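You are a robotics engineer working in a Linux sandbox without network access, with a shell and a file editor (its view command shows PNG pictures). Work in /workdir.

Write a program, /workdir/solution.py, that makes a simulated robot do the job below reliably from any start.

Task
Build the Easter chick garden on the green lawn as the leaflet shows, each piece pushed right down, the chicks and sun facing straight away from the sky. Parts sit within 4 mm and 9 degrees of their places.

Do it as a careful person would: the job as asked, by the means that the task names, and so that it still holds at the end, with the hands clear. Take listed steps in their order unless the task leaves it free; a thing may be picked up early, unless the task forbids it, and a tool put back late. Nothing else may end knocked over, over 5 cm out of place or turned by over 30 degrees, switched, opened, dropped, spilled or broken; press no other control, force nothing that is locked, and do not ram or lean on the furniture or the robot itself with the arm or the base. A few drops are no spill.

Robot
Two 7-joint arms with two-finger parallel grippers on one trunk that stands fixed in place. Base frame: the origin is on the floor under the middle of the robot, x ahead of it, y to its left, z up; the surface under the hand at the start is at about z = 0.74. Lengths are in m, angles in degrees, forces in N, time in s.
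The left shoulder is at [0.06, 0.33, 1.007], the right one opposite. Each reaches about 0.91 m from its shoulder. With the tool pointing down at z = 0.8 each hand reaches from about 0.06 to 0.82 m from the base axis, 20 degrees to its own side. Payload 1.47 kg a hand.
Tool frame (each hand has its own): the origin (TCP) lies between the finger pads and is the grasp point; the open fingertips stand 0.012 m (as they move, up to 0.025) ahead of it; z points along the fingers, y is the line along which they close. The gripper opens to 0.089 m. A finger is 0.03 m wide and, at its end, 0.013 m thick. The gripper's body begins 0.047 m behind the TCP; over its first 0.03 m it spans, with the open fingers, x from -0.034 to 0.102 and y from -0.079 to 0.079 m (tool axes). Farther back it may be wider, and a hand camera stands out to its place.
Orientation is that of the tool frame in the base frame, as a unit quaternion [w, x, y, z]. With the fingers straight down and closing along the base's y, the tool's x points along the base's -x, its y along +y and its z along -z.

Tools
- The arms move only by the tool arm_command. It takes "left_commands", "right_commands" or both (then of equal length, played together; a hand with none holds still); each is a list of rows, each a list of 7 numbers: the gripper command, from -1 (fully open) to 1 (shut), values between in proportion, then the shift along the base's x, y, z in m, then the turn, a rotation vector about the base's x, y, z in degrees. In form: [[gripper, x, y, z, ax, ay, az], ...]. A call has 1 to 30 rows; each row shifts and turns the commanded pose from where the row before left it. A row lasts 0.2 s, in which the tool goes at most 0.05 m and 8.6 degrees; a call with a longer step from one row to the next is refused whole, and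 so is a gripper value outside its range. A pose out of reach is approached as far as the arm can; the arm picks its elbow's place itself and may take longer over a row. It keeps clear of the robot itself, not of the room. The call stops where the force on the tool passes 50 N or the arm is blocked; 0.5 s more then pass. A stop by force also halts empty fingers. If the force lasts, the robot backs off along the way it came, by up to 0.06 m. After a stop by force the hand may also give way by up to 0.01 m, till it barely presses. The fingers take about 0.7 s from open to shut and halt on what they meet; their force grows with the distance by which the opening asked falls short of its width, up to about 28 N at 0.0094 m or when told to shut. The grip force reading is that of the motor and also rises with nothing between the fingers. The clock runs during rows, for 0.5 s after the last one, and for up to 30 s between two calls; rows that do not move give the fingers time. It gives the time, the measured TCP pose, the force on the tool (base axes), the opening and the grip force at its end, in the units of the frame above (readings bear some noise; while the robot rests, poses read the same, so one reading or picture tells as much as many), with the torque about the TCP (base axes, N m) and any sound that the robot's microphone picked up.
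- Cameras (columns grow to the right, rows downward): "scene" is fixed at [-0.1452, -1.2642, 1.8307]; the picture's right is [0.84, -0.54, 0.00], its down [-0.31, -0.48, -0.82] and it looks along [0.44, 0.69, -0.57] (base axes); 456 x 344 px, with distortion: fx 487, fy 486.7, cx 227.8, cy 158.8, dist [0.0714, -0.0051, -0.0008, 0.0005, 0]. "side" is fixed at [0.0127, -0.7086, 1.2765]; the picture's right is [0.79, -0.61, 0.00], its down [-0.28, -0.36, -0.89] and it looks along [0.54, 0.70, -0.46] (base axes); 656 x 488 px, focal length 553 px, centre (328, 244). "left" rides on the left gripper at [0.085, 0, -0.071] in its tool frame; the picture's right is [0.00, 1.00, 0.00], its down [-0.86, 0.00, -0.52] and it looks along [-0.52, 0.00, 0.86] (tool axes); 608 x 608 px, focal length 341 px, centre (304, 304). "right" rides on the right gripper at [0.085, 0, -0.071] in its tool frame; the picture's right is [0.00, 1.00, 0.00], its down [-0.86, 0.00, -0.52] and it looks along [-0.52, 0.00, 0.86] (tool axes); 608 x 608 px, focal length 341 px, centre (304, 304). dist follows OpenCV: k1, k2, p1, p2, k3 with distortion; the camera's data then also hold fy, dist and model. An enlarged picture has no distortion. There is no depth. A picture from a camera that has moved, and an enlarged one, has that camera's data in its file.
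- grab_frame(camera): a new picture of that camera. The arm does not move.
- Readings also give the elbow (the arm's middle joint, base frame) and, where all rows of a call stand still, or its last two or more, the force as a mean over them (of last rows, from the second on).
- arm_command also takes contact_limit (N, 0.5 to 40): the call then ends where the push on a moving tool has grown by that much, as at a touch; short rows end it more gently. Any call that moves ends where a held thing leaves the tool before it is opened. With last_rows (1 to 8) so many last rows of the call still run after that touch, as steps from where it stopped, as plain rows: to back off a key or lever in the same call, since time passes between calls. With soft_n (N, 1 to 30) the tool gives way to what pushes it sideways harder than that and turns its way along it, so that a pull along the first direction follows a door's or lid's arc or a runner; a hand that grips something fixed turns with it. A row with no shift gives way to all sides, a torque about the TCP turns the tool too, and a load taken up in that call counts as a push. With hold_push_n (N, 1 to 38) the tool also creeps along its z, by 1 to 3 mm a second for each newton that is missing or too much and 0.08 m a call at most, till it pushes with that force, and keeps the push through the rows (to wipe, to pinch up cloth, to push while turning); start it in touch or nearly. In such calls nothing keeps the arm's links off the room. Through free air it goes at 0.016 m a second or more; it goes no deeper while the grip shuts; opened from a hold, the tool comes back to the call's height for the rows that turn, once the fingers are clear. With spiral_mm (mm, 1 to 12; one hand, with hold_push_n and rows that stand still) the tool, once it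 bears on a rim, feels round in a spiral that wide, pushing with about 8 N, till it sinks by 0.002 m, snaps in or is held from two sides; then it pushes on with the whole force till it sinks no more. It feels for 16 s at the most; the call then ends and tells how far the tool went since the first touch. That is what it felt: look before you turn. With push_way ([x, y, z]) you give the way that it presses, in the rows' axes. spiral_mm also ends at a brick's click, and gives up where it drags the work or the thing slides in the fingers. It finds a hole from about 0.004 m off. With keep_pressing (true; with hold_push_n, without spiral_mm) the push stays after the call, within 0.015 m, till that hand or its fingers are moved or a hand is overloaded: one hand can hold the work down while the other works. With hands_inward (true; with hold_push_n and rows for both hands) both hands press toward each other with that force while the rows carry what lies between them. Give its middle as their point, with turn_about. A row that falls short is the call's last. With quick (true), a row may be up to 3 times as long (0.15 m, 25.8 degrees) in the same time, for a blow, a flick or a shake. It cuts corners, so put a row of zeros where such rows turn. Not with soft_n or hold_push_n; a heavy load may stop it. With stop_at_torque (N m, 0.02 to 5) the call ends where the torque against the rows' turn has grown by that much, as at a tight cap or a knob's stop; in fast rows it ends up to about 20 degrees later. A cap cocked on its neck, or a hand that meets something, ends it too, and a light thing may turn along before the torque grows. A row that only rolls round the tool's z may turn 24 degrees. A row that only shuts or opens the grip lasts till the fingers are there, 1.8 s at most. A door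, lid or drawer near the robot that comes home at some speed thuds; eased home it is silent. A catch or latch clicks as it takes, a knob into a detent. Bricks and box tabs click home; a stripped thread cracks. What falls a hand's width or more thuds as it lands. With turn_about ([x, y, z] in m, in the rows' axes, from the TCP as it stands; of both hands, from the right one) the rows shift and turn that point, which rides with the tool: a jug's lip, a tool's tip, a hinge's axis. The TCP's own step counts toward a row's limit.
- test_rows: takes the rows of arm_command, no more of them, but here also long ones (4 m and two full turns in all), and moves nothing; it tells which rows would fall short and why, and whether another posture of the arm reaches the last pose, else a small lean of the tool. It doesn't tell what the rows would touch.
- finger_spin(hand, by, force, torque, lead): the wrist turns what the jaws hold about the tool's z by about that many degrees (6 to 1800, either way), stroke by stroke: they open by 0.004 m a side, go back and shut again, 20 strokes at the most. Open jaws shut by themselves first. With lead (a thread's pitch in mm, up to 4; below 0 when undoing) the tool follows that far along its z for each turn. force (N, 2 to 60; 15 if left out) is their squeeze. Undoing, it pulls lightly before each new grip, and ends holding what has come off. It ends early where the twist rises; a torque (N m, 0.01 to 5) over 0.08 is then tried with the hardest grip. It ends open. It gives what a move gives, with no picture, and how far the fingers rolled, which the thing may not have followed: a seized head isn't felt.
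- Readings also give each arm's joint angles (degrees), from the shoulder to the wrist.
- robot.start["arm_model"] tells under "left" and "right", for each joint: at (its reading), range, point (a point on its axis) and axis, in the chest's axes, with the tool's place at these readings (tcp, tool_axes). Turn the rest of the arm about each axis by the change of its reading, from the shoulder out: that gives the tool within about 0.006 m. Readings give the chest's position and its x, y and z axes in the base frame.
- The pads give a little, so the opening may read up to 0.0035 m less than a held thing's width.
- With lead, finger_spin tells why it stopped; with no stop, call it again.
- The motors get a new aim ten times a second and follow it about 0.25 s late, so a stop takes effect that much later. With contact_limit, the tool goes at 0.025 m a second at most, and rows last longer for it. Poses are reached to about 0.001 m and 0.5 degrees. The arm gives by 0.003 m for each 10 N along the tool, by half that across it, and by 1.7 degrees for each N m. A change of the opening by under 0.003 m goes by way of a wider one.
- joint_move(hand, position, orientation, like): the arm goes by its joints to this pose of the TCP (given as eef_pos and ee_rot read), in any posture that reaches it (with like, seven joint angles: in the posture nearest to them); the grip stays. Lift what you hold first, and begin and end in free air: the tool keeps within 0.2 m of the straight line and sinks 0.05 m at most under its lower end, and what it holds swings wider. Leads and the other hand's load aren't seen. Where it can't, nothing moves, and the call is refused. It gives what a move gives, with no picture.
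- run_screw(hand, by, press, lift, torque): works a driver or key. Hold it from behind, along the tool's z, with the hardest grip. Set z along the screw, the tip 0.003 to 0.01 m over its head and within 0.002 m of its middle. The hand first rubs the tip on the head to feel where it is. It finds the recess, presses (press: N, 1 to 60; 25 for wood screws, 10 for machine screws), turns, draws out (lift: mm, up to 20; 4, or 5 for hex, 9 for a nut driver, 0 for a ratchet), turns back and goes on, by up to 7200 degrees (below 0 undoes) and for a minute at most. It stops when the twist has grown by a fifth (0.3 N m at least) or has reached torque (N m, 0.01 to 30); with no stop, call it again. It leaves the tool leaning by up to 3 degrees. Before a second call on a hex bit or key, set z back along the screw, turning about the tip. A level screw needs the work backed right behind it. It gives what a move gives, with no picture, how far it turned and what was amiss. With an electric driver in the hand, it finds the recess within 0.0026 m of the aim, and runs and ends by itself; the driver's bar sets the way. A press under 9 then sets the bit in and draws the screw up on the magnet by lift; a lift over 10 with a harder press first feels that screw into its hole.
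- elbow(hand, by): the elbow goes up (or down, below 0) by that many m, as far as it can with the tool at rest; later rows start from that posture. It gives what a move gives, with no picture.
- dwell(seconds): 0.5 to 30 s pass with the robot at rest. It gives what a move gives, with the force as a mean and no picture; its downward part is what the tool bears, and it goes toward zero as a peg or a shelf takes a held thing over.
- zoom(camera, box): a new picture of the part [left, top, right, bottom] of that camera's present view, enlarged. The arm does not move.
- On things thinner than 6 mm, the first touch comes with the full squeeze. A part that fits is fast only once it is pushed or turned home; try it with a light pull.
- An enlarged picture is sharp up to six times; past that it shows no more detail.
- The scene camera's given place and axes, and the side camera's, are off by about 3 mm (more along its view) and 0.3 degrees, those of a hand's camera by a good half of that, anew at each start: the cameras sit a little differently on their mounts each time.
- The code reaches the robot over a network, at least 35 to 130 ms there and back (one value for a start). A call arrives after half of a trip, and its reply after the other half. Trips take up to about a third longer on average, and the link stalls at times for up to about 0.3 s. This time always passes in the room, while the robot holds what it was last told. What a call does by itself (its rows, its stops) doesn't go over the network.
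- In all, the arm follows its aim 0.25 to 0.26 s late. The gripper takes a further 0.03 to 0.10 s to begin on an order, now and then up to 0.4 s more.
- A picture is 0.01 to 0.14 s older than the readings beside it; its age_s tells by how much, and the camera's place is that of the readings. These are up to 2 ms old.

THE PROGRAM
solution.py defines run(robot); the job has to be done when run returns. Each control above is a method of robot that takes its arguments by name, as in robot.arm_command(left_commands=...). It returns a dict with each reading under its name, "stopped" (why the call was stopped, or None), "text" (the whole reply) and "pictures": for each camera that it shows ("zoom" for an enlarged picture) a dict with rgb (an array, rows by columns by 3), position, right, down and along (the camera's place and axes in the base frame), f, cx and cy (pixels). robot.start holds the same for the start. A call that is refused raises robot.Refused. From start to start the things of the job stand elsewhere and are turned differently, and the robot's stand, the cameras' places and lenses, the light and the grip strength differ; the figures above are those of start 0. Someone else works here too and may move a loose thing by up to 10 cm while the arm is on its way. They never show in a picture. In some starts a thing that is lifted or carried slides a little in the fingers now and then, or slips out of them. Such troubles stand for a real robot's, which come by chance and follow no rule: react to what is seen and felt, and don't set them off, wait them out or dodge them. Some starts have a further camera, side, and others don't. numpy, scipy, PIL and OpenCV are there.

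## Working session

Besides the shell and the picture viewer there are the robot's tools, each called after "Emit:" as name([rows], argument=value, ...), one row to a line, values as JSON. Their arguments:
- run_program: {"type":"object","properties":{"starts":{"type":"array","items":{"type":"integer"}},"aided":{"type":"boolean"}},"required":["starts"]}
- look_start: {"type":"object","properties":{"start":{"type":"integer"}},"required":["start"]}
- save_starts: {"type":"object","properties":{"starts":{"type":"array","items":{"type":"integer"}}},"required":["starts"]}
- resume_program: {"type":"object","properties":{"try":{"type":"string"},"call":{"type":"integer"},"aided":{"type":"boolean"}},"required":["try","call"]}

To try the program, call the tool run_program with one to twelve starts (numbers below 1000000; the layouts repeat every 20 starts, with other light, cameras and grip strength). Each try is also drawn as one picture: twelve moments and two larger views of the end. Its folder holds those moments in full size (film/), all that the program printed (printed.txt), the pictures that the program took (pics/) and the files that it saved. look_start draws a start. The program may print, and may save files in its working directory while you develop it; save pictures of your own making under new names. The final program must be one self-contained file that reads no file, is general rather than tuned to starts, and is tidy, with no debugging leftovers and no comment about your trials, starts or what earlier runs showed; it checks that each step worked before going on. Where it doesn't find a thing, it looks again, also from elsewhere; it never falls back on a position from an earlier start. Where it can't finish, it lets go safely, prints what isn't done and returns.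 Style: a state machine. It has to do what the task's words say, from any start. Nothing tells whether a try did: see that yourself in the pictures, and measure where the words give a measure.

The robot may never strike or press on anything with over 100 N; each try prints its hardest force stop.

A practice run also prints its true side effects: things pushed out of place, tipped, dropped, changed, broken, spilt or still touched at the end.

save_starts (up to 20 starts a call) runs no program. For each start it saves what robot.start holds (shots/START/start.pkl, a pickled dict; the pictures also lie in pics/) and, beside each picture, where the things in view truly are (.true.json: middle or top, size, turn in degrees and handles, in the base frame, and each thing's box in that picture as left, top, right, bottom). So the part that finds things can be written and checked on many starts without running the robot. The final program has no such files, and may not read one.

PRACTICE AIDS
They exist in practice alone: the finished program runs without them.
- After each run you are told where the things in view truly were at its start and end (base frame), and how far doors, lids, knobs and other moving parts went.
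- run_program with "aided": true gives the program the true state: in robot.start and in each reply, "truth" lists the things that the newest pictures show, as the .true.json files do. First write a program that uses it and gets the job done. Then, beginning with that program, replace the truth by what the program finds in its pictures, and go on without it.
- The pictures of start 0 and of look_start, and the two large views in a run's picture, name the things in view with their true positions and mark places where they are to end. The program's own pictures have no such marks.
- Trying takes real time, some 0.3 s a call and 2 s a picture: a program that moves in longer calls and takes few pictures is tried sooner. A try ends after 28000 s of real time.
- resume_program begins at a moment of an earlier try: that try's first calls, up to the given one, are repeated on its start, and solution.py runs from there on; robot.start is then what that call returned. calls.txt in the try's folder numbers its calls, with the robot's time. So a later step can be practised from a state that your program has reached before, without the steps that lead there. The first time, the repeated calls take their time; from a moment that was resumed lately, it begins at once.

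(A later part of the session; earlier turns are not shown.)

```bash
cd /workdir; cat src/p1.py src/p2.py
```

```text
"""Builds the Easter chick garden.

Lengths are in mm, angles in degrees, and a pose is a 4 x 4 matrix in the base frame.
"""
import itertools
from collections import namedtuple
from dataclasses import dataclass
from functools import cached_property, lru_cache

import cv2
import numpy as np
from numpy.linalg import inv, norm
from scipy import ndimage
from scipy.optimize import least_squares
from scipy.spatial import ConvexHull, cKDTree
from scipy.spatial.transform import Rotation


# ---------------------------------------------------------------- poses

def shift(x=0, y=0, z=0):
    pose = np.eye(4)
    pose[:3, 3] = x, y, z
    return pose


def spin(vector):
    pose = np.eye(4)
    pose[:3, :3] = Rotation.from_rotvec(vector, degrees=True).as_matrix()
    return pose


def turn(axis, angle):
    return spin(np.eye(3)['xyz'.index(axis)] * angle)


def twist(six):
    return shift(*six[:3]) @ spin(six[3:6])


def moved(pose, offsets):
    """The pose, shifted by each of the offsets."""
    poses = np.repeat(pose[None], len(offsets), axis=0)
    poses[:, :3, 3] += offsets
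    return poses


def rotvec(pose):
    return Rotation.from_matrix(pose[:3, :3]).as_rotvec(degrees=True)


def apply(pose, points):
    return np.asarray(points) @ pose[:3, :3].T + pose[:3, 3]


def unit(vectors):
    return vectors / norm(vectors, axis=-1, keepdims=True)


def wrap(angle, period=360):
    return (angle + period / 2) % period - period / 2


def yaw_of(pose):
    """The turn about z that is left when the lean is taken out."""
    return np.degrees(np.arctan2(pose[1, 0] - pose[0, 1], pose[0, 0] + pose[1, 1]))


def lean_of(pose):
    return np.degrees(np.arccos(np.clip(pose[2, 2], -1, 1)))


def span(half, step):
    return np.arange(-int(half / step), int(half / step) + 1) * step


def grid(xs, ys, zs):
    return np.array(list(itertools.product(xs, ys, zs)), float)


# ---------------------------------------------------------------- the kit

PLAIN = ''   # the colour of parts that pictures are not asked about


class Solid:
    """A thing made of convex parts, each given as (colour, corners)."""

    def __init__(self, parts):
        hulls = [ConvexHull(corners) for _, corners in parts]
        faces = [np.unique(hull.equations.round(6), axis=0) for hull in hulls]
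        self.colours = np.array([colour for colour, _ in parts])
        self.parts = [hull.points[hull.vertices] for hull in hulls]
        self.corners = np.vstack(self.parts)
        self.low, self.high = self.corners.min(0), self.corners.max(0)
        self.faces = np.vstack(faces)
        self.first_face = np.cumsum([0] + [len(f) for f in faces[:-1]])
        self.hulls = hulls

    def cast(self, pose, eye, rays):
        """How far each ray (row) goes till it meets each part (column)."""
        slope = rays @ pose[:3, :3] @ self.faces[:, :3].T
        reach = -(self.faces @ np.r_[apply(inv(pose), eye), 1]) / (slope + 1e-12)
        enter = np.maximum.reduceat(np.where(slope < 0, reach, 0), self.first_face, axis=1)
        leave = np.minimum.reduceat(np.where(slope >= 0, reach, np.inf), self.first_face, axis=1)
        return np.where(enter < leave, enter, np.inf)

    @cached_property
    def skin(self):
        """Points spread over the outer surface, as {colour: (points, normals)}."""
        dice, skin = np.random.default_rng(0), {}
        for colour in sorted(set(self.colours)):
            hulls = [hull for hull, c in zip(self.hulls, self.colours) if c == colour]
            facets = np.vstack([hull.points[hull.simplices] for hull in hulls])
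            normals = np.vstack([hull.equations[:, :3] for hull in hulls])
            area = norm(np.cross(facets[:, 1] - facets[:, 0], facets[:, 2] - facets[:, 0]), axis=1)
            drawn = dice.choice(len(area), 2000, p=area / area.sum())
            points = np.einsum('nk,nkd->nd', dice.dirichlet((1, 1, 1), 2000), facets[drawn])
            depth = (points + .01 * normals[drawn]) @ self.faces[:, :3].T + self.faces[:, 3]
            outer = np.maximum.reduceat(depth, self.first_face, axis=1).min(1) > 0
            skin[colour] = points[outer], normals[drawn][outer]
        return skin

    @cached_property
    def cloud(self):
        """The outer surface, thinned to a point every few mm."""
        points = np.vstack([self.corners] + [points for points, _ in self.skin.values()])
        return points[np.unique((points / 4).round(), axis=0, return_index=True)[1]]


def lathe(*profile, sides=20):
    angles = np.arange(sides) * 2 * np.pi / sides
    return np.array([(r * np.cos(a), r * np.sin(a), z) for z, r in profile for a in angles])


def ball(centre, radius, lowest=-90):
    angles = np.radians(np.linspace(lowest, 90, 9))
    return lathe(*zip(radius * np.sin(angles), radius * np.cos(angles))) + centre


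def peg(depth, top=1):
    return lathe((-depth, 1.7), (2.5 - depth, 3), (top, 3), sides=12)


def plate(outline, faces):
    return np.array([(x, y, z) for x, z in outline for y in faces], float)


def picket(x, half, top, taper, blunt, faces):
    return plate([(x + side * dx, z) for side in (-1, 1)
                  for dx, z in ((half, 1), (half, top - taper), (blunt, top))], faces)


def pair(colour, corners):
    return [(colour, np.array(corners) * (side, 1, 1)) for side in (-1, 1)]


Grip = namedtuple('Grip', 'point axis width')   # where the fingers close, along what, and on how much


def across(height, width, angles=range(0, 180, 15)):
    """Grips across a piece's upright axis, turned by these angles from y."""
    return [Grip((0, 0, height), turn('z', angle)[:3, 1], width) for angle in angles]


def on_faces(thickness, *spots):
    return [Grip((x, 0, z), (0, 1, 0), thickness) for x, z in spots]


@dataclass(eq=False)
class Kind:
    """A sort of piece. Its origin lies where it is seated; z is up and it faces along -y."""
    name: str
    solid: Solid
    grips: list             # for a piece that stands in a hole or slot
    spare_grips: list       # for one that does not
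    period: int = 0         # turn after which it looks the same; 0 if round
    flat: bool = False      # stands on a tab in a slot, not on a peg

    @property
    def depth(self):
        return -self.solid.low[2]

    @property
    def colour(self):
        return self.solid.colours[0]

    @property
    def core(self):
        """The middle of what has its main colour."""
        return self.solid.skin[self.colour][0].mean(0)


def tulip(colour):
    blossom = lathe((28, 3), (31, 8.5), (37, 11.2), (46, 11.2), (54, 9.5))
    solid = Solid([(colour, blossom), ('green', peg(16, 29))])
    return Kind(colour + ' tulip', solid, across(43.5, 22), across(42, 22))


RED, PURPLE, PINK = tulip('red'), tulip('purple'), tulip('pink')
NEST = Kind('nest', Solid([
    ('raffia', lathe((0, 16), (4, 22), (8, 25.5), (17, 25.5), (21, 23.5))),
    ('wood', peg(14))]), across(15, 50), across(13, 50))
EGG = Kind('egg', Solid([
    ('blue', lathe((0, 8), (4, 11.5), (9, 14), (15, 15), (22, 14.4), (28, 12.8), (33, 10.2),
                   (37, 6.8), (39.3, 3.5), (40.2, 0))),
    ('wood', peg(9.7))]), across(25, 30), across(18, 30))
SUN = Kind('sun', Solid([
    ('gold', apply(shift(z=100) @ turn('x', 90), lathe((-4, 19.5), (4, 19.5)))),
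    *[('gold', apply(shift(z=100) @ turn('y', angle), plate([(-4, 18), (4, 18), (0, 28.5)], (-1, 1))))
      for angle in range(0, 360, 30)],
    ('green', lathe((0, 11), (3, 11), (7, 9), (10, 4))),
    ('wood', peg(14, 82))]), on_faces(8, (0, 102)), on_faces(8, (0, 102)) + across(45, 6), 180)
SKY = Kind('sky', Solid([
    ('blue', grid((-125, 125), (-2.5, 2.5), (-16, 124))),
    ('green', grid((-125, 125), (-2.55, -2.5), (-16, 11))),
    (PLAIN, grid((-125, 125), (-2.55, -2.5), (11, 21)))]), on_faces(5, (0, 108)),
    on_faces(5, (0, 108), (-70, 108), (70, 108), (-110, 54), (110, 54), (0, 0)), 360, True)
BODY = Kind('chick body', Solid([
    ('yellow', lathe((0, 12), (4, 16.3), (10, 19.5), (18, 20.7), (26, 19.8), (33, 17.2),
                     (39, 13), (44.3, 7.8))),
    *pair('yellow', [(x, y, z) for x in (21, 23)
                     for y, z in ((-9.5, 20), (-6, 27), (2, 29.5), (19, 20), (-2, 12.5), (-7, 14))]),
    ('yellow', [(x, y, z) for x in (-2, 2) for y, z in ((16, 20), (16, 29), (30, 34.5), (30, 32))]),
    *pair('orange', [(x, y, z) for z in (0, 2) for x, y in ((6.5, -10), (11.3, -21), (18.7, -23))]),
    *pair('orange', [(x, y, z) for z in (0, 2) for x, y in ((6.5, -10), (11.3, -21), (6.5, -26.5))]),
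    ('wood', peg(13.7))]), across(23.5, 46, [90]), across(19, 46), 360)
HEAD = Kind('chick head', Solid([
    ('yellow', ball((0, 0, 13.3), 15.9, -57)),
    ('orange', [(-4.8, -14.5, 12.3), (4.8, -14.5, 12.3), (0, -14.5, 7.5), (0, -14.5, 17.1),
                (0, -25.5, 12.3)]),
    *pair(PLAIN, ball((7.4, -11, 20.3), 3.4)),
    ('wood', peg(13))]), across(16.5, 31, [75, 90, 105]), across(13.5, 31), 360)
WICKET = Kind('wicket', Solid([
    *[('pink', picket(x, 5, top, 4, 2, (-1.5, 1.5))) for x, top in ((-18, 47), (-6, 55), (6, 55), (18, 47))],
    ('pink', grid((-23, 23), (-1.5, 1.5), (-16, 1)))]), on_faces(3, (0, 45)),
    on_faces(3, (0, 45), (-12, 20), (12, 20), (0, -5)) + across(2, 46, [90]), 180, True)
PANEL = Kind('fence panel', Solid([
    *[(colour, picket(x, 6, 55, 8, 0, faces)) for x in np.linspace(-49, 49, 6)
      for colour, faces in (('light', (-1.5, -1.4)), ('light', (1.4, 1.5)), ('dark', (-1.4, 1.4)))],
    *[('light', grid((-49, 49), (-1.5, 1.5), rail)) for rail in ((11, 18), (31, 38))],
    (PLAIN, grid((-55, 55), (-1.5, 1.5), (-16, 1)))]), on_faces(3, (0, 43.5)),
    on_faces(3, (0, 43.5), (-39, 43.5), (39, 43.5), (-44, 24), (44, 24), (0, -5))
    + [Grip((x, 0, 19.5), (0, 0, 1), 71) for x in (-39.2, 0, 39.2)], 180, True)

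# The leaflet, step by step: piece, its place in the lawn's frame (the sky is toward +y), its turn.
LEAFLET = [
    (NEST, (-4, 50, 0), 0), (EGG, (-4, 50, 13.5), 0), (SUN, (108, 68, 0), 0), (SKY, (0, 98, 0), 0),
    (RED, (-112, 60, 0), 0), (PURPLE, (-62, 62, 0), 0), (PINK, (55, 60, 0), 0),
    (PURPLE, (-112, -60, 0), 0), (RED, (112, -60, 0), 0),
    (BODY, (-72, -5, 0), 0), (BODY, (72, -5, 0), 0), (BODY, (0, -40, 0), 0),
    (HEAD, (-72, -5, 44.3), 0), (HEAD, (72, -5, 44.3), 0), (HEAD, (0, -40, 44.3), 0),
    (WICKET, (0, -98, 0), 0), (PANEL, (-88, -98, 0), 0), (PANEL, (88, -98, 0), 0),
    (PANEL, (-148, -5, 0), 90), (PANEL, (148, -5, 0), 90)]
HOLES = np.array([place for kind, place, _ in LEAFLET if not kind.flat and place[2] == 0], float)
LAWN_SIZE = np.array([320, 220])
TABLE_HEIGHT, LAWN_HEIGHT, TRAY_HEIGHT = 740, 40, 27


# ---------------------------------------------------------------- the hands

def fingertip(gap):
    """How far the fingertips stand ahead of the tool's origin."""
    return np.interp(gap, (30, 50, 70, 89), (25, 23.5, 19.5, 12))


@lru_cache(maxsize=None)
def hand_boxes(gap):
    """The gripper as boxes in the tool frame, each (low corner, high corner), the pads first."""
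    half, tip = gap / 2, fingertip(gap)
    fingers = [((-16, half, tip - 39), (16, half + 6.5, tip)),
               ((-8, half, tip - 39), (8, half + 13, tip - 6)),
               ((-14, half, -47), (14, half + 32, tip - 39)),
               ((-7, 50, -88), (7, 87, -42))]
    boxes = [np.sort(np.array(box) * (1, side, 1), axis=0) for box in fingers for side in (-1, 1)]
    return np.array(boxes + [((-26, -50, -150), (26, 50, -47)), ((-38, -50, -260), (38, 50, -75)),
                             ((-57, -30, -119), (-32, 30, -82)), ((30, -13, -99), (111, 13, -65))])


@lru_cache(maxsize=None)
def hand_corners(gap):
    return np.vstack([grid(*box.T) for box in hand_boxes(gap)])


def hand_solid(gap, boxes=9):
    """The gripper; without further boxes, just what stands in the cameras' way."""
    return Solid([(PLAIN, grid(*box.T)) for box in hand_boxes(gap)[:boxes]])
```

```bash
cd /workdir; cat src/p3.py
```

```text
# ---------------------------------------------------------------- seeing

# Hue, how far it may be off, and the least saturation.
HUES = {'red': (2, 12, .55), 'orange': (24, 12, .5), 'raffia': (24, 9, .4), 'wood': (34, 16, .17),
        'gold': (38, 13, .66), 'yellow': (52, 12, .45), 'green': (115, 30, .28),
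        'blue': (214, 22, .28), 'purple': (274, 22, .28), 'pink': (338, 20, .22)}


def ramp(values, zero, one):
    return np.clip((values - zero) / (one - zero), 0, 1)


class View:
    """A picture from a hand camera, with the pose that it was taken from."""

    def __init__(self, picture, mount, screens=()):
        self.rgb = picture['rgb']
        self.nominal = shift(*np.array(picture['position']) * 1000)
        self.nominal[:3, :3] = np.array([picture['right'], picture['down'], picture['along']]).T
        self.pose = self.nominal @ mount
        self.focal = picture['f']
        self.centre = np.array([picture['cx'], picture['cy']]) - .5
        self.size = self.rgb.shape[0]
        self.screens = list(screens)
        self.maps, self.blank = {}, np.zeros((self.size, self.size), np.uint8)

    @property
    def eye(self):
        return self.pose[:3, 3]

    @cached_property
    def hsv(self):
        rgb = cv2.GaussianBlur(self.rgb.astype(np.float32) / 255, (0, 0), .6)
        grey = rgb[(rgb.min(2) > .7 * rgb.max(2)) & (rgb.max(2) > .3)]
        if len(grey) > .05 * self.size ** 2:
            cast = np.median(grey / grey.mean(1, keepdims=True), axis=0)
            rgb = rgb / cast
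        return cv2.split(cv2.cvtColor(rgb, cv2.COLOR_RGB2HSV))

    def likeness(self, colour):
        """For each pixel, from 0 to 1, how much it looks like that colour."""
        if colour not in self.maps:
            hue, saturation, value = self.hsv
            if colour in HUES:
                middle, width, least = HUES[colour]
                like = (ramp(abs(wrap(hue - middle)), width + 4, width - 4) * ramp(value, .08, .14)
                        * ramp(saturation, least - .1, least + .1))
            elif colour == 'grey':
                like = ramp(saturation, .35, .25)
            else:
                contrast = value / (cv2.GaussianBlur(value, (0, 0), self.focal / 80) + .01)
                like = (ramp(contrast, 1, .8) if colour == 'dark'
                        else ramp(contrast, 1, 1.15) * ramp(saturation, .4, .25))
            self.maps[colour] = like.astype(np.float32)
        return self.maps[colour]

    def blank_out(self, things):
        """Leaves what these (solid, pose) cover out of all later votes."""
        for solid, pose in things:
            for corners in solid.parts:
                pixels = self.project(apply(pose, corners)).clip(-1e4, 1e4).astype(np.int32)
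                cv2.fillConvexPoly(self.blank, cv2.convexHull(pixels), 1)
        self.blank = cv2.dilate(self.blank, np.ones((5, 5)))

    def merit(self, colour, blur):
        """For each pixel, how far it speaks for or against a thing of that colour being there."""
        if (colour, blur) not in self.maps:
            merit = np.where(self.blank, 0, self.likeness(colour) - .25).astype(np.float32)
            self.maps[colour, blur] = cv2.GaussianBlur(merit, (0, 0), blur * self.focal) if blur else merit
        return self.maps[colour, blur]

    def project(self, points):
        local = (points - self.eye) @ self.pose[:3, :3]
        return self.centre + self.focal * local[..., :2] / np.maximum(local[..., 2:], 1)

    def rays(self, pixels):
        return unit(np.c_[(pixels - self.centre) / self.focal, np.ones(len(pixels))] @ self.pose[:3, :3].T)

    def on_plane(self, pixels, plane):
        """Where the pixels' rays meet the plane z = 0 of a pose, as x and y of that pose."""
        eye, rays = apply(inv(plane), self.eye), self.rays(pixels) @ plane[:3, :3]
        return (eye - rays * eye[2] / rays[:, 2:])[:, :2]

    def inside(self, pixels):
        return ((pixels > 2) & (pixels < self.size - 3)).all(-1)

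    def shows(self, points):
        """Whether the points are in the picture, beside the open fingers and not too far off."""
        pixels = self.project(points)
        across, down = ((pixels - self.centre) / self.focal).T
        return (self.inside(pixels) & (down < np.where(abs(across) < .3, .7, .1))
                & (norm(points - self.eye, axis=-1) < 1.3 * self.focal))

    def read(self, colour, pixels):
        return ndimage.map_coordinates(self.likeness(colour), (pixels[..., 1], pixels[..., 0]), order=1)


def vote(solid, views, poses, floor=-np.inf, blur=0):
    """For each pose of the solid: how far its surface above floor shows the right colours."""
    total, middles = np.zeros(len(poses)), poses[:, :3] @ np.r_[(solid.low + solid.high) / 2, 1]
    for view in views:
        seen = view.shows(middles)
        local = (inv(view.pose)[:3] @ poses[seen]).astype(np.float32)
        toward_eye = np.einsum('nij,ni->nj', poses[seen, :3, :3], view.eye - middles[seen])
        toward_eye = (toward_eye * 300 ** 2 / norm(toward_eye, axis=1, keepdims=True) ** 3).astype(np.float32)
        for colour in solid.skin.keys() - {PLAIN}:
            points, normals = solid.skin[colour]
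            above = np.nonzero(points[:, 2] > floor)[0][:60]
            points = np.c_[points[above], np.ones(len(above))].astype(np.float32)
            x, y, z = (local[:, k] @ points.T for k in range(3))
            scale = view.focal / np.maximum(z, 1)
            column, row = (np.clip(value * scale + float(centre + .5), 0, view.size - 1).astype(np.int32)
                           for value, centre in zip((x, y), view.centre))
            facing = np.maximum(toward_eye @ normals[above].T.astype(np.float32), 0)
            total[seen] += (facing * view.merit(colour, blur)[row, column]).sum(1)
    return total


def best_vote(solid, views, attitudes, offsets):
    """For each offset of a standing solid: the best vote over the attitudes, and which one got it."""
    votes = np.array([vote(solid, views, moved(attitude, offsets), floor=0) for attitude in attitudes])
    return votes.max(0), votes.argmax(0)


def climb(solid, views, poses, spread):
    """Moves each pose by ever smaller random steps to a better vote; gives the poses, the best first."""
    dice, middle = np.random.default_rng(0), np.r_[(solid.low + solid.high) / 2, 1]
    for scale in np.geomspace(1, .12, 12):
        trials = np.repeat(poses, 100, axis=0)
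        steps = dice.normal(size=(len(trials), 6)) * dice.random((len(trials), 1)) * spread * scale
        steps[::100] = 0
        middles = trials[:, :3] @ middle + steps[:, :3]
        trials[:, :3, :3] = Rotation.from_rotvec(steps[:, 3:], degrees=True).as_matrix() @ trials[:, :3, :3]
        trials[:, :3, 3] += middles - trials[:, :3] @ middle
        votes = vote(solid, views, trials, blur=.012 if scale > .5 else 0).reshape(-1, 100)
        poses = trials[np.arange(0, len(trials), 100) + votes.argmax(1)]
    return poses[np.argsort(-votes.max(1))]


def outline(solid, pose, view, screens):
    """Points of the solid at which the view should show one of its colours ending.

    Gives the points (solid's frame), the outward directions in the picture and the colours.
    screens are the (solid, pose) of other things, which may hide it.
    """
    pixels_per_mm = view.focal / norm(pose[:3, 3] - view.eye)
    points, outward, colours = [], [], []
    for colour, corners in zip(solid.colours, solid.parts):
        pixels = view.project(apply(pose, corners))
        hull = cv2.convexHull(pixels.astype(np.float32), returnPoints=False)[:, 0]
        hull = np.r_[hull, hull[0]]
        edges = np.diff(pixels[hull], axis=0)
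        along = np.r_[0, np.cumsum(norm(edges, axis=1))]
        marks = np.arange(.5, count := int(np.clip(along[-1] / pixels_per_mm / 1.5, 6, 120))) * along[-1] / count
        points.append(np.stack([np.interp(marks, along, axis) for axis in corners[hull].T], 1))
        outward.append(unit(edges[np.searchsorted(along, marks) - 1]) @ [[0, -1], [1, 0]])
        colours += [colour] * count
    points, outward, colours = np.vstack(points), np.vstack(outward), np.array(colours)
    pixels = view.project(apply(pose, points))
    keep = view.inside(pixels) & (colours != PLAIN)
    for side in (-1, 1):
        rays = view.rays(pixels + side * .7 * pixels_per_mm * outward)
        reach = solid.cast(pose, view.eye, rays)
        met = np.where(np.isfinite(reach.min(1)), solid.colours[reach.argmin(1)], 'nothing')
        keep &= (met == colours) if side < 0 else (met != colours) & (met != PLAIN)
        for screen, place in screens:
            keep &= screen.cast(place, view.eye, rays).min(1) > norm(apply(pose, points) - view.eye, axis=1)
    return points[keep], outward[keep], colours[keep]


def find_edges(view, pixels, outward, colours, reach):
    """Along each outward line: the pixel where the colour ends, and how clearly it does."""
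    steps = np.arange(-reach - 2, reach + 2, .5)
    lines = pixels[:, None] + steps[:, None] * outward[:, None]
    like = np.zeros(lines.shape[:2])
    for colour in set(colours):
        like[colours == colour] = view.read(colour, lines[colours == colour])
    drop = np.maximum(like[:, :-8] + like[:, 2:-6] - like[:, 6:-2] - like[:, 8:], 0) / 2
    steps = steps[4:-4]
    rating = drop * np.exp(-(steps / reach) ** 2 / 2)
    peak = steps[rating.argmax(1)]
    share = drop ** 2 * (abs(steps - peak[:, None]) <= 2) + 1e-9
    return pixels + outward * (share @ steps / share.sum(1))[:, None], drop[np.arange(len(drop)), rating.argmax(1)]


def fit(solid, guess, views, screens, freedom):
    """Lays the solid's outline on the pictures.

    freedom tells how far each shift and turn of the guess may be off, and screens(view) what may
    hide the solid. Gives the pose and the share of the outline that the pictures bear out.
    """
    change, freedom = np.zeros(6), np.array(freedom, float)
    for reach in (5, 3, 2, 1.2, 1.2):
        pose, matches = guess @ twist(change), []
        for view in views:
            points, outward, colours = outline(solid, pose, view, screens(view))
            if len(points):
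                scale = view.focal / norm(pose[:3, 3] - view.eye)
                edges, clear = find_edges(view, view.project(apply(pose, points)), outward, colours,
                                          max(reach * scale, 2.5))
                matches.append((view, points, outward / scale, edges, clear))
        if sum(len(match[1]) for match in matches) < 12:
            return guess, 0
        clear = np.concatenate([match[4] for match in matches])

        def misses(x):
            return np.concatenate([((view.project(apply(guess @ twist(x), points)) - edges) * outward).sum(1)
                                   for view, points, outward, edges, _ in matches])

        slopes = np.array([misses(change + 1e-3 * e) - misses(change) for e in np.eye(6)]).T / 1e-3
        for _ in range(6):
            miss = misses(change)
            weight = ramp(clear, .15, .6) / (1 + (miss / (.3 * reach)) ** 2)
            change = change - np.linalg.solve((slopes.T * weight) @ slopes + np.diag(freedom ** -2.),
                                              slopes.T @ (weight * miss) + change / freedom ** 2)
    return guess @ twist(change), np.sum((clear > .25) & (abs(misses(change)) < 1)) / (len(clear) + 20)


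def holes_in(view):
    """The middles of the small round dark spots that green surrounds."""
    brightness = view.rgb[..., 1].astype(float)
    green = view.likeness('green') > .5
    if green.sum() < 1000:
        return np.zeros((0, 2))
    green &= brightness > .55 * np.median(brightness[green])
    spots = []
    for x, y, w, h, area in cv2.connectedComponentsWithStats((~green).astype(np.uint8))[2][1:]:
        if (area >= max(10, .55 * w * h) and max(w, h) <= min(2 * min(w, h), .05 * view.focal)
                and view.inside(np.array([(x - 1, y - 1), (x + w + 1, y + h + 1)])).all()):
            patch = brightness[y - 3:y + h + 3, x - 3:x + w + 3]
            darkness = ramp(patch / np.median(np.r_[patch[0], patch[-1]]), .85, .4)
            if darkness.sum() > 8:
                spots.append(np.array(ndimage.center_of_mass(darkness))[::-1] + (x - 3, y - 3))
    return np.array(spots).reshape(-1, 2)


def match_lawn(view):
    """The lawn's rough pose from the pattern of its holes, or None."""
    level = TABLE_HEIGHT + LAWN_HEIGHT
    spots = view.on_plane(holes_in(view), shift(z=level)) @ (1, 1j)
    pattern = HOLES[:, :2] @ (1, 1j)
    best, lawn = 7.5, None
    for (a, b), (p, q) in itertools.product(itertools.combinations(spots, 2), itertools.permutations(pattern, 2)):
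        factor = (b - a) / (q - p)
        if abs(abs(factor) - 1) < .15:
            rating = ramp(abs((a + factor * (pattern - p))[:, None] - spots).min(1), 5, 2).sum()
            if rating > best:
                middle = np.array([(a - factor * p).real, (a - factor * p).imag, level])
                best = rating
                lawn = shift(*view.eye + (middle - view.eye) / abs(factor)) @ turn('z', np.angle(factor, deg=True))
    return lawn


def calibrate(views, lawn):
    """From one hand's views of the holes: the lawn's pose, the camera's true mount and the misfit."""
    sightings = []
    for view in views:
        pixels = holes_in(view)
        gaps = norm(view.on_plane(pixels, lawn)[:, None] - HOLES[:, :2], axis=2)
        near = gaps.min(1) < 12
        sightings.append((view, pixels[near], HOLES[gaps.argmin(1)[near], :2]))

    def misses(x):
        for view in views:
            view.pose = view.nominal @ twist(x[6:])
        return np.concatenate([(view.on_plane(pixels, lawn @ twist(x)) - holes).ravel()
                               for view, pixels, holes in sightings] + [.02 * x[6:]])

    x = least_squares(misses, np.zeros(12), loss='soft_l1', f_scale=.1).x
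    enough = sum(len(pixels) >= 4 for _, pixels, _ in sightings) >= 3
    return lawn @ twist(x), twist(x[6:]), np.median(abs(misses(x))) if enough else np.inf
```

```bash
cd /workdir; cat src/p4.py src/dbg.py
```

```text
# ---------------------------------------------------------------- finding pieces

TABLE = np.arange(260, 830, 4.), np.arange(-560, 560, 4.)   # where the arms can get at things
GROUND = Solid([(PLAIN, grid((-400, 400), (-400, 400), (-40, 0)))])
SURE = .3                                                   # share of an outline that must be seen
STANDING = 5, 5, 2, 1, 1, 10                                # freedom of a piece in its hole


@dataclass(eq=False)
class Piece:
    kind: Kind
    pose: np.ndarray
    support: float = 0

    @property
    def points(self):
        return apply(self.pose, self.kind.solid.cloud)

    def overlaps(self, other):
        return cKDTree(self.points).query(other.points)[0].min() < 3


def yaws(kind, half=180):
    """Turns about z, fine enough for a vote."""
    if not kind.period:
        return [np.eye(4)]
    step = np.clip(200 / kind.solid.high[0], 2, 10)
    return [turn('z', angle) for angle in span(min(half, kind.period / 2), step)]


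def locate(kind, guess, views, others, slack=6):
    """The piece that stands about where it was guessed."""
    views = [view for view in views if view.shows(apply(guess, kind.core))]
    attitudes = [guess @ yaw for yaw in yaws(kind, 10 if kind.flat else 180)]
    offsets = grid(span(max(slack, .4 * kind.solid.high[0]), 1.5), span(slack, 1.5), [0]) @ guess[:3, :3].T
    votes, which = best_vote(kind.solid, views, attitudes, offsets)
    guess = shift(*offsets[votes.argmax()]) @ attitudes[which[votes.argmax()]]
    screens = [(other.kind.solid, other.pose) for other in others
               if norm(other.pose[:3, 3] - guess[:3, 3]) < 200] + [(GROUND, guess)]
    return Piece(kind, *fit(kind.solid, guess, views, lambda view: screens + view.screens, STANDING))


def show_colour(colour, points, views, blot):
    """Whether at least two of the views, and most that see them, show the colour near the points."""
    shown, seen = np.zeros(len(points)), np.zeros(len(points))
    for view in views:
        inside = view.shows(points)
        near = cv2.dilate(view.likeness(colour), np.ones((int(view.focal * blot) + 1,) * 2))
        shown[inside] += near[tuple(view.project(points[inside]).astype(int).T[::-1])] > .5
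        seen += inside
    return (shown >= 2) & (shown >= .6 * seen)


def search(kind, views, level, others, count):
    """Up to count pieces of a kind that stand at that level, besides the others."""
    cells = grid(*TABLE, [level])
    likely = show_colour(kind.colour, cells + kind.grips[0].point, views, .017)
    attitudes = yaws(kind)
    votes, which = np.zeros(len(cells)), np.zeros(len(cells), int)
    votes[likely], which[likely] = best_vote(kind.solid, views, attitudes, cells[likely])
    peaks = votes - .7 * ndimage.gaussian_filter(votes.clip(0).reshape(len(TABLE[0]), -1), 4).ravel()
    cells, which, peaks = cells[votes > 2], which[votes > 2], peaks[votes > 2]
    found = []
    for _ in range(count):
        left, candidates = peaks.copy(), []
        for other in others + found:
            left[cKDTree(other.points[:, :2]).query(cells[:, :2])[0] < 8] = 0
        while len(candidates) < 5 and left.max(initial=0) > 0:
            best = left.argmax()
            left[norm(cells - cells[best], axis=1) < 15] = 0
            candidates.append(locate(kind, shift(*cells[best]) @ attitudes[which[best]], views, others + found))
        candidates = [piece for piece in candidates
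                      if piece.support > SURE and not any(piece.overlaps(other) for other in others + found)]
        if not candidates:
            break
        found.append(max(candidates, key=lambda piece: piece.support))
    return found


def seek(kind, views, spot, reach, others, relief):
    """The piece that lies within reach of a spot, in whatever attitude, or None."""
    solid, dice = kind.solid, np.random.default_rng(0)
    screens = [(other.kind.solid, other.pose) for other in others]
    cells = grid(spot[0] + span(reach, 5), spot[1] + span(reach, 5), np.arange(2, 90, 6))
    cells[:, 2] += relief.under(cells)
    promise = np.zeros(len(cells))
    for view in views:
        view.blank_out(screens + view.screens)
        inside = view.shows(cells)
        promise[inside] += view.merit(kind.colour, .015)[tuple(view.project(cells[inside]).astype(int).T[::-1])]
    if promise.max() <= 0:
        return None
    chance = promise.clip(0) ** 3
    poses = moved(np.eye(4), cells[dice.choice(len(cells), 40000, p=chance / chance.sum())])
    poses[:, :3, :3] = Rotation.random(len(poses), random_state=0).as_matrix()
    poses = poses @ shift(*-kind.core)
    poses = distinct(kind, poses[np.argsort(-vote(solid, views, poses, blur=.012))], 60, 20)
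    poses = distinct(kind, climb(solid, views, poses, (12, 12, 12, 30, 30, 30)), 6, 8)
    middle = shift(*(solid.low + solid.high) / 2)
    poses = np.vstack([poses, poses[:2] @ middle @ turn('x', 180) @ inv(middle)])
    freedom = 5, 5, 5, 10, 10, 10 if kind.period else .1
    found = [Piece(kind, *fit(solid, pose, views, lambda view: screens + view.screens, freedom)) for pose in poses]
    if DEBUG: print('      ', kind.name, [(*apply(p.pose, kind.core).round().astype(int).tolist(), round(lean_of(p.pose)), round(float(p.support), 2)) for p in found])
    piece = max(found, key=lambda piece: piece.support)
    gap = (piece.points[:, 2] - relief.under(piece.points)).min()
    if abs(gap) < 4:
        piece.pose = shift(z=-gap) @ piece.pose
    return piece if piece.support > SURE * .7 else None


def distinct(kind, poses, count, apart):
    """The first poses that differ from each other."""
    high = kind.solid.high * (1, 0, 1) if kind.period else kind.solid.high * (0, 0, 1)
    marks = poses[:, :3] @ np.c_[[high, kind.solid.low * (0, 1 if kind.period else 0, 1)], [1, 1]].T
    left, chosen = np.ones(len(poses), bool), []
    while len(chosen) < count and left.any():
        chosen.append(left.argmax())
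        left &= norm(marks - marks[chosen[-1]], axis=1).max(1) > apart
    return poses[chosen]


class Relief:
    """The heights of the table, the trays and the lawn."""

    def __init__(self, lawn, views, pieces):
        table = lawn[2, 3] - LAWN_HEIGHT
        cells = grid(*TABLE, [table + TRAY_HEIGHT])
        trays = show_colour('grey', cells, views, 0)
        for piece in pieces:
            trays |= cKDTree(piece.points[:, :2]).query(cells[:, :2], distance_upper_bound=9)[0] < 9
        trays = ndimage.binary_fill_holes(ndimage.median_filter(trays.reshape(len(TABLE[0]), -1), 5))
        on_lawn = (abs(apply(inv(lawn), cells)[:, :2]) < LAWN_SIZE / 2).all(1).reshape(trays.shape)
        self.heights = table + np.where(on_lawn, LAWN_HEIGHT, TRAY_HEIGHT * trays)

    def under(self, points):
        return self.heights[tuple(np.clip((points[:, k] - TABLE[k][0]) / 4 + .5, 0, len(TABLE[k]) - 1).astype(int)
                                  for k in (0, 1))]





import pickle, copy
DEBUG = False
np.set_printoptions(precision=1, suppress=True, linewidth=400)
_R = []; _T = []; _TRUTH = [[]]
_run = run
class _Proxy:
    def __init__(s, r): s._r = r; s.start = r.start; s.Refused = r.Refused
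    def __getattr__(s, name):
        def call(**kw):
            out = getattr(s._r, name)(**kw)
            _T.append((name, kw, {k: v for k, v in out.items() if k != 'pictures'}))
            if out.get('truth'): _TRUTH.append(out['truth'])
            return out
        return call
def run(robot):
    _R.append(None); _init = Link.__init__
    def init(self, r): _init(self, r); _R[0] = self
    Link.__init__ = init
    try: _run(_Proxy(robot))
    finally:
        _f.close(); pickle.dump(_T, open('trace.pkl', 'wb'))
        print('end', _R[0].readings['clock'], 'setbacks', _N)
_f = open('log.txt', 'w'); _N = []
def log(*a):
    if a[0] == 'SETBACK': _N.append(str(a[2])[:50])
    print(f'{_R[0].readings["clock"]:6.0f} #{len(_T)}', *[round(x, 2) if isinstance(x, float) else x for x in a], file=_f, flush=True)
def truth(piece):
    try:
        mid = apply(piece.pose, (piece.kind.solid.low + piece.kind.solid.high) / 2)
        things = [t for T in _TRUTH[-3:][::-1] for t in (T['things'] if isinstance(T, dict) else T) if piece.kind.name.split()[-1] in t['name']]
        t = min(things, key=lambda t: round(norm(np.array(t['centre']) * 1000 - mid) / 15))
        return f"true {np.array(t['centre']) * 1000 - mid} yaw {wrap(t['yaw'] - yaw_of(piece.pose)):.0f} tilt {t['tilt']}"
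    except Exception as e:
        return ''
def dump(g, views):
    pickle.dump(dict(views=[dict(rgb=v.rgb, pose=v.pose, f=v.focal, c=v.centre, screens=[p for _, p in v.screens]) for v in views],
                     pieces=[(p.kind.name, p.pose) for p in g.pieces], lawn=[a.lawn for a in g.arms], kind=g.place and g.place.kind.name,
                     truth=_TRUTH[-len(views):]), open(f'dump_{_R[0].readings["clock"]:06.1f}.pkl', 'wb'))
def save(kind, pose, views):
    ims = []
    for v in views:
        im = v.rgb[..., ::-1].copy()
        P, o, c = outline(kind.solid, pose, v, v.screens)
        for u in v.project(apply(pose, P)): cv2.circle(im, tuple(int(x) for x in np.clip(u * 16, -1e5, 1e5)), 20, (255, 0, 255), -1, cv2.LINE_AA, 4)
        ims.append(im[::-1, ::-1])
    cv2.imwrite(f'fit_{_R[0].readings["clock"]:06.1f}_{kind.name.replace(" ", "")}.jpg', np.hstack(ims))
```

```bash
cd /workdir; cat src/p5.py
```

```text
# ---------------------------------------------------------------- the arms

DOWN = turn('y', 180)
SHOULDER = np.array([60, 330, 1007])


class Setback(Exception):
    """A step did not go as it should."""


def tool_pose(place, heading, pitch=0):
    """Fingers down, then swung by pitch toward the heading; the camera is on the far side from it."""
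    return shift(*place) @ turn('z', heading) @ turn('y', -pitch) @ DOWN


def hand_corners(gap):
    return np.vstack([grid(*box.T) for box in hand_boxes(gap)])


def clearance(pose, gap, points):
    """How near the gripper comes to the points on its way straight down to the pose."""
    points = points[norm(points[:, :2] - pose[:2, 3], axis=1) < 170]
    local = apply(inv(pose), np.vstack([points - (0, 0, rise) for rise in (0, 20, 45, 80)]))
    boxes = hand_boxes(gap)[:, :, None]
    outside = np.maximum(boxes[:, 0] - local, local - boxes[:, 1]).clip(0)
    return np.sqrt((outside ** 2).sum(2).min(initial=1e4))


class Link:
    """The robot, and its latest readings."""

    def __init__(self, robot):
        self.robot, self.readings = robot, robot.start


class Arm:
    def __init__(self, link, name):
        self.link, self.name = link, name
        self.side = 1 if name == 'left' else -1
        self.shoulder = SHOULDER * (1, self.side, 1)
        self.command = -1.
        self.camera = View(link.readings['pictures'][name], np.eye(4))
        self.lens = inv(self.pose) @ self.camera.nominal
        self.mount = np.eye(4)      # how the camera really sits, against its given data
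        self.lawn = None            # the lawn's pose as this arm measures it
        self.watch_error = None     # how far off the other hand's camera sees this hand

    def reading(self, key):
        return self.link.readings[f'{self.name}_{key}']

    @property
    def pose(self):
        w, x, y, z = self.reading('ee_rot')
        pose = shift(*np.array(self.reading('eef_pos')) * 1000)
        pose[:3, :3] = Rotation.from_quat((x, y, z, w)).as_matrix()
        return pose

    @property
    def gap(self):
        return self.reading('finger_gap') * 1000

    @property
    def heading(self):
        """The tool's heading, counted in the turn that the wrist is in."""
        rough = self.bearing(self.pose) + self.side * (self.reading('joint angles')[6] + 185)
        return rough + wrap(yaw_of(self.pose @ DOWN) - rough)

    def bearing(self, pose):
        x, y, _ = pose[:3, 3] - self.shoulder
        return np.degrees(np.arctan2(y, x))

    def winding(self, pose):
        """How far the wrist is wound at a pose, from 0 to 360 between its stops."""
        return self.side * (yaw_of(pose @ DOWN) - self.bearing(pose)) % 360

    def unwound(self, pose, near):
        """The pose's heading, counted in a turn that the wrist can reach."""
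        windings = self.winding(pose) + np.array([-360, 0, 360])
        headings = self.bearing(pose) + self.side * windings[(windings >= -25) & (windings <= 365)]
        return min(headings, key=lambda heading: abs(heading - near))

    def strain(self, pose):
        """0 for an easy pose, rising toward the end of the reach and the wrist's stops."""
        to_shoulder = apply(inv(pose), self.shoulder) + (0, 0, 247)
        stretch = np.hypot(to_shoulder[2], norm(to_shoulder[:2]) - 76)
        near_stop = ramp(abs(wrap(self.winding(pose) + 5)), 25, 5)
        return np.inf if stretch > 635 else 10 * ramp(stretch, 590, 635) + 3 * near_stop

    def send(self, rows, **limits):
        """Plays the rows; tells whether they ended at a touch."""
        rows = [[self.command, *map(float, np.r_[row[:3] / 1000, row[3:]])] for row in np.array(rows, float)]
        for first in range(0, len(rows), 30):
            self.link.readings = self.link.robot.arm_command(
                **{self.name + '_commands': rows[first:first + 30]}, **limits)
            stopped = self.link.readings['stopped']
            if stopped and 'changed' in stopped and limits:
                return True
            if stopped:
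                raise Setback(f'{self.name} arm: {stopped}')
        return False

    def rows(self, poses, step, pause):
        start, heading, rows = self.pose, self.heading, []
        for end in poses:
            new_heading = self.unwound(end, heading)
            lean, new_lean = (rotvec(turn('z', -h) @ p @ DOWN) for h, p in ((heading, start), (new_heading, end)))
            way, angle = end[:3, 3] - start[:3, 3], np.hypot(new_heading - heading, norm(new_lean - lean))
            count = int(np.ceil(max(norm(way) / step, angle / min(8, step / 2), 1e-3)))
            turns = [turn('z', heading + share * (new_heading - heading)) @ spin(lean + share * (new_lean - lean))
                     for share in np.linspace(0, 1, count + 1)]
            rows += [np.r_[way / count, rotvec(b @ a.T)] for a, b in zip(turns, turns[1:])]
            rows += [np.zeros(6)] * (pause if count > 1 else 0)
            start, heading = end, new_heading
        return rows

    def move(self, *poses, step=45, still=1):
        """Through free air, by way of the poses."""
        for way in (poses, poses[-1:]):
            self.send(self.rows(way, step, 1) + [np.zeros(6)] * still)
            miss = inv(poses[-1]) @ self.pose
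            if norm(miss[:3, 3]) < 8 and norm(rotvec(miss)) < 4:
                return
            log('short', self.name, poses[-1][:3, 3], miss[:3, 3], rotvec(miss), self.reading('joint angles'))
        raise Setback(f'the {self.name} arm fell short')

    def feel(self, *poses, step, limit):
        """Slowly by way of the poses; tells whether it stopped at a touch."""
        return self.send(self.rows(poses, step, 0), contact_limit=limit)

    def settle(self, pose, point, tolerance):
        """Works a point (tool frame) closer to where the pose has it, within a tolerance for each axis."""
        for _ in range(4):
            miss = apply(pose, point) - apply(self.pose, point)
            askew = rotvec(pose @ inv(self.pose))
            if (abs(miss @ pose[:3, :3]) < tolerance).all() and norm(askew) < .8:
                break
            if norm(askew) >= .8:
                self.send([np.r_[pose[:3, 3] - self.pose[:3, 3], askew], np.zeros(6)])
            else:
                self.send([np.r_[.8 * miss, 0, 0, 0], np.zeros(6)])

    def set_opening(self, width):
        self.command = float(np.clip(1 - width / 44.5, -1, 1))

    def grip(self, width):
        self.set_opening(width)
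        self.send([np.zeros(6)])

    def viewpoint(self, target, heading, elevation, distance):
        """The pose from which the camera looks past the fingers at the target."""
        pose = tool_pose((0, 0, 0), heading, 70 - elevation)
        ahead = self.lens[:3, 3] + distance * turn('y', -20)[:3, 2]
        return shift(*target - apply(pose, ahead)) @ pose

    def look(self, target=None, radius=None):
        """A picture; with a target, an enlarged one of that much around it."""
        if target is None:
            picture = self.link.robot.grab_frame(camera=self.name)['pictures'][self.name]
        else:
            camera = self.camera
            camera.pose = self.pose @ self.lens @ self.mount
            half = int(np.clip(radius * camera.focal / norm(target - camera.eye), 51, camera.size // 2))
            x, y = np.clip(camera.project(target), half, camera.size - half).astype(int).tolist()
            picture = self.link.robot.zoom(
                camera=self.name, box=[x - half, y - half, x + half, y + half])['pictures']['zoom']
        return View(picture, self.mount, [(hand_solid(self.gap), self.pose)])
```

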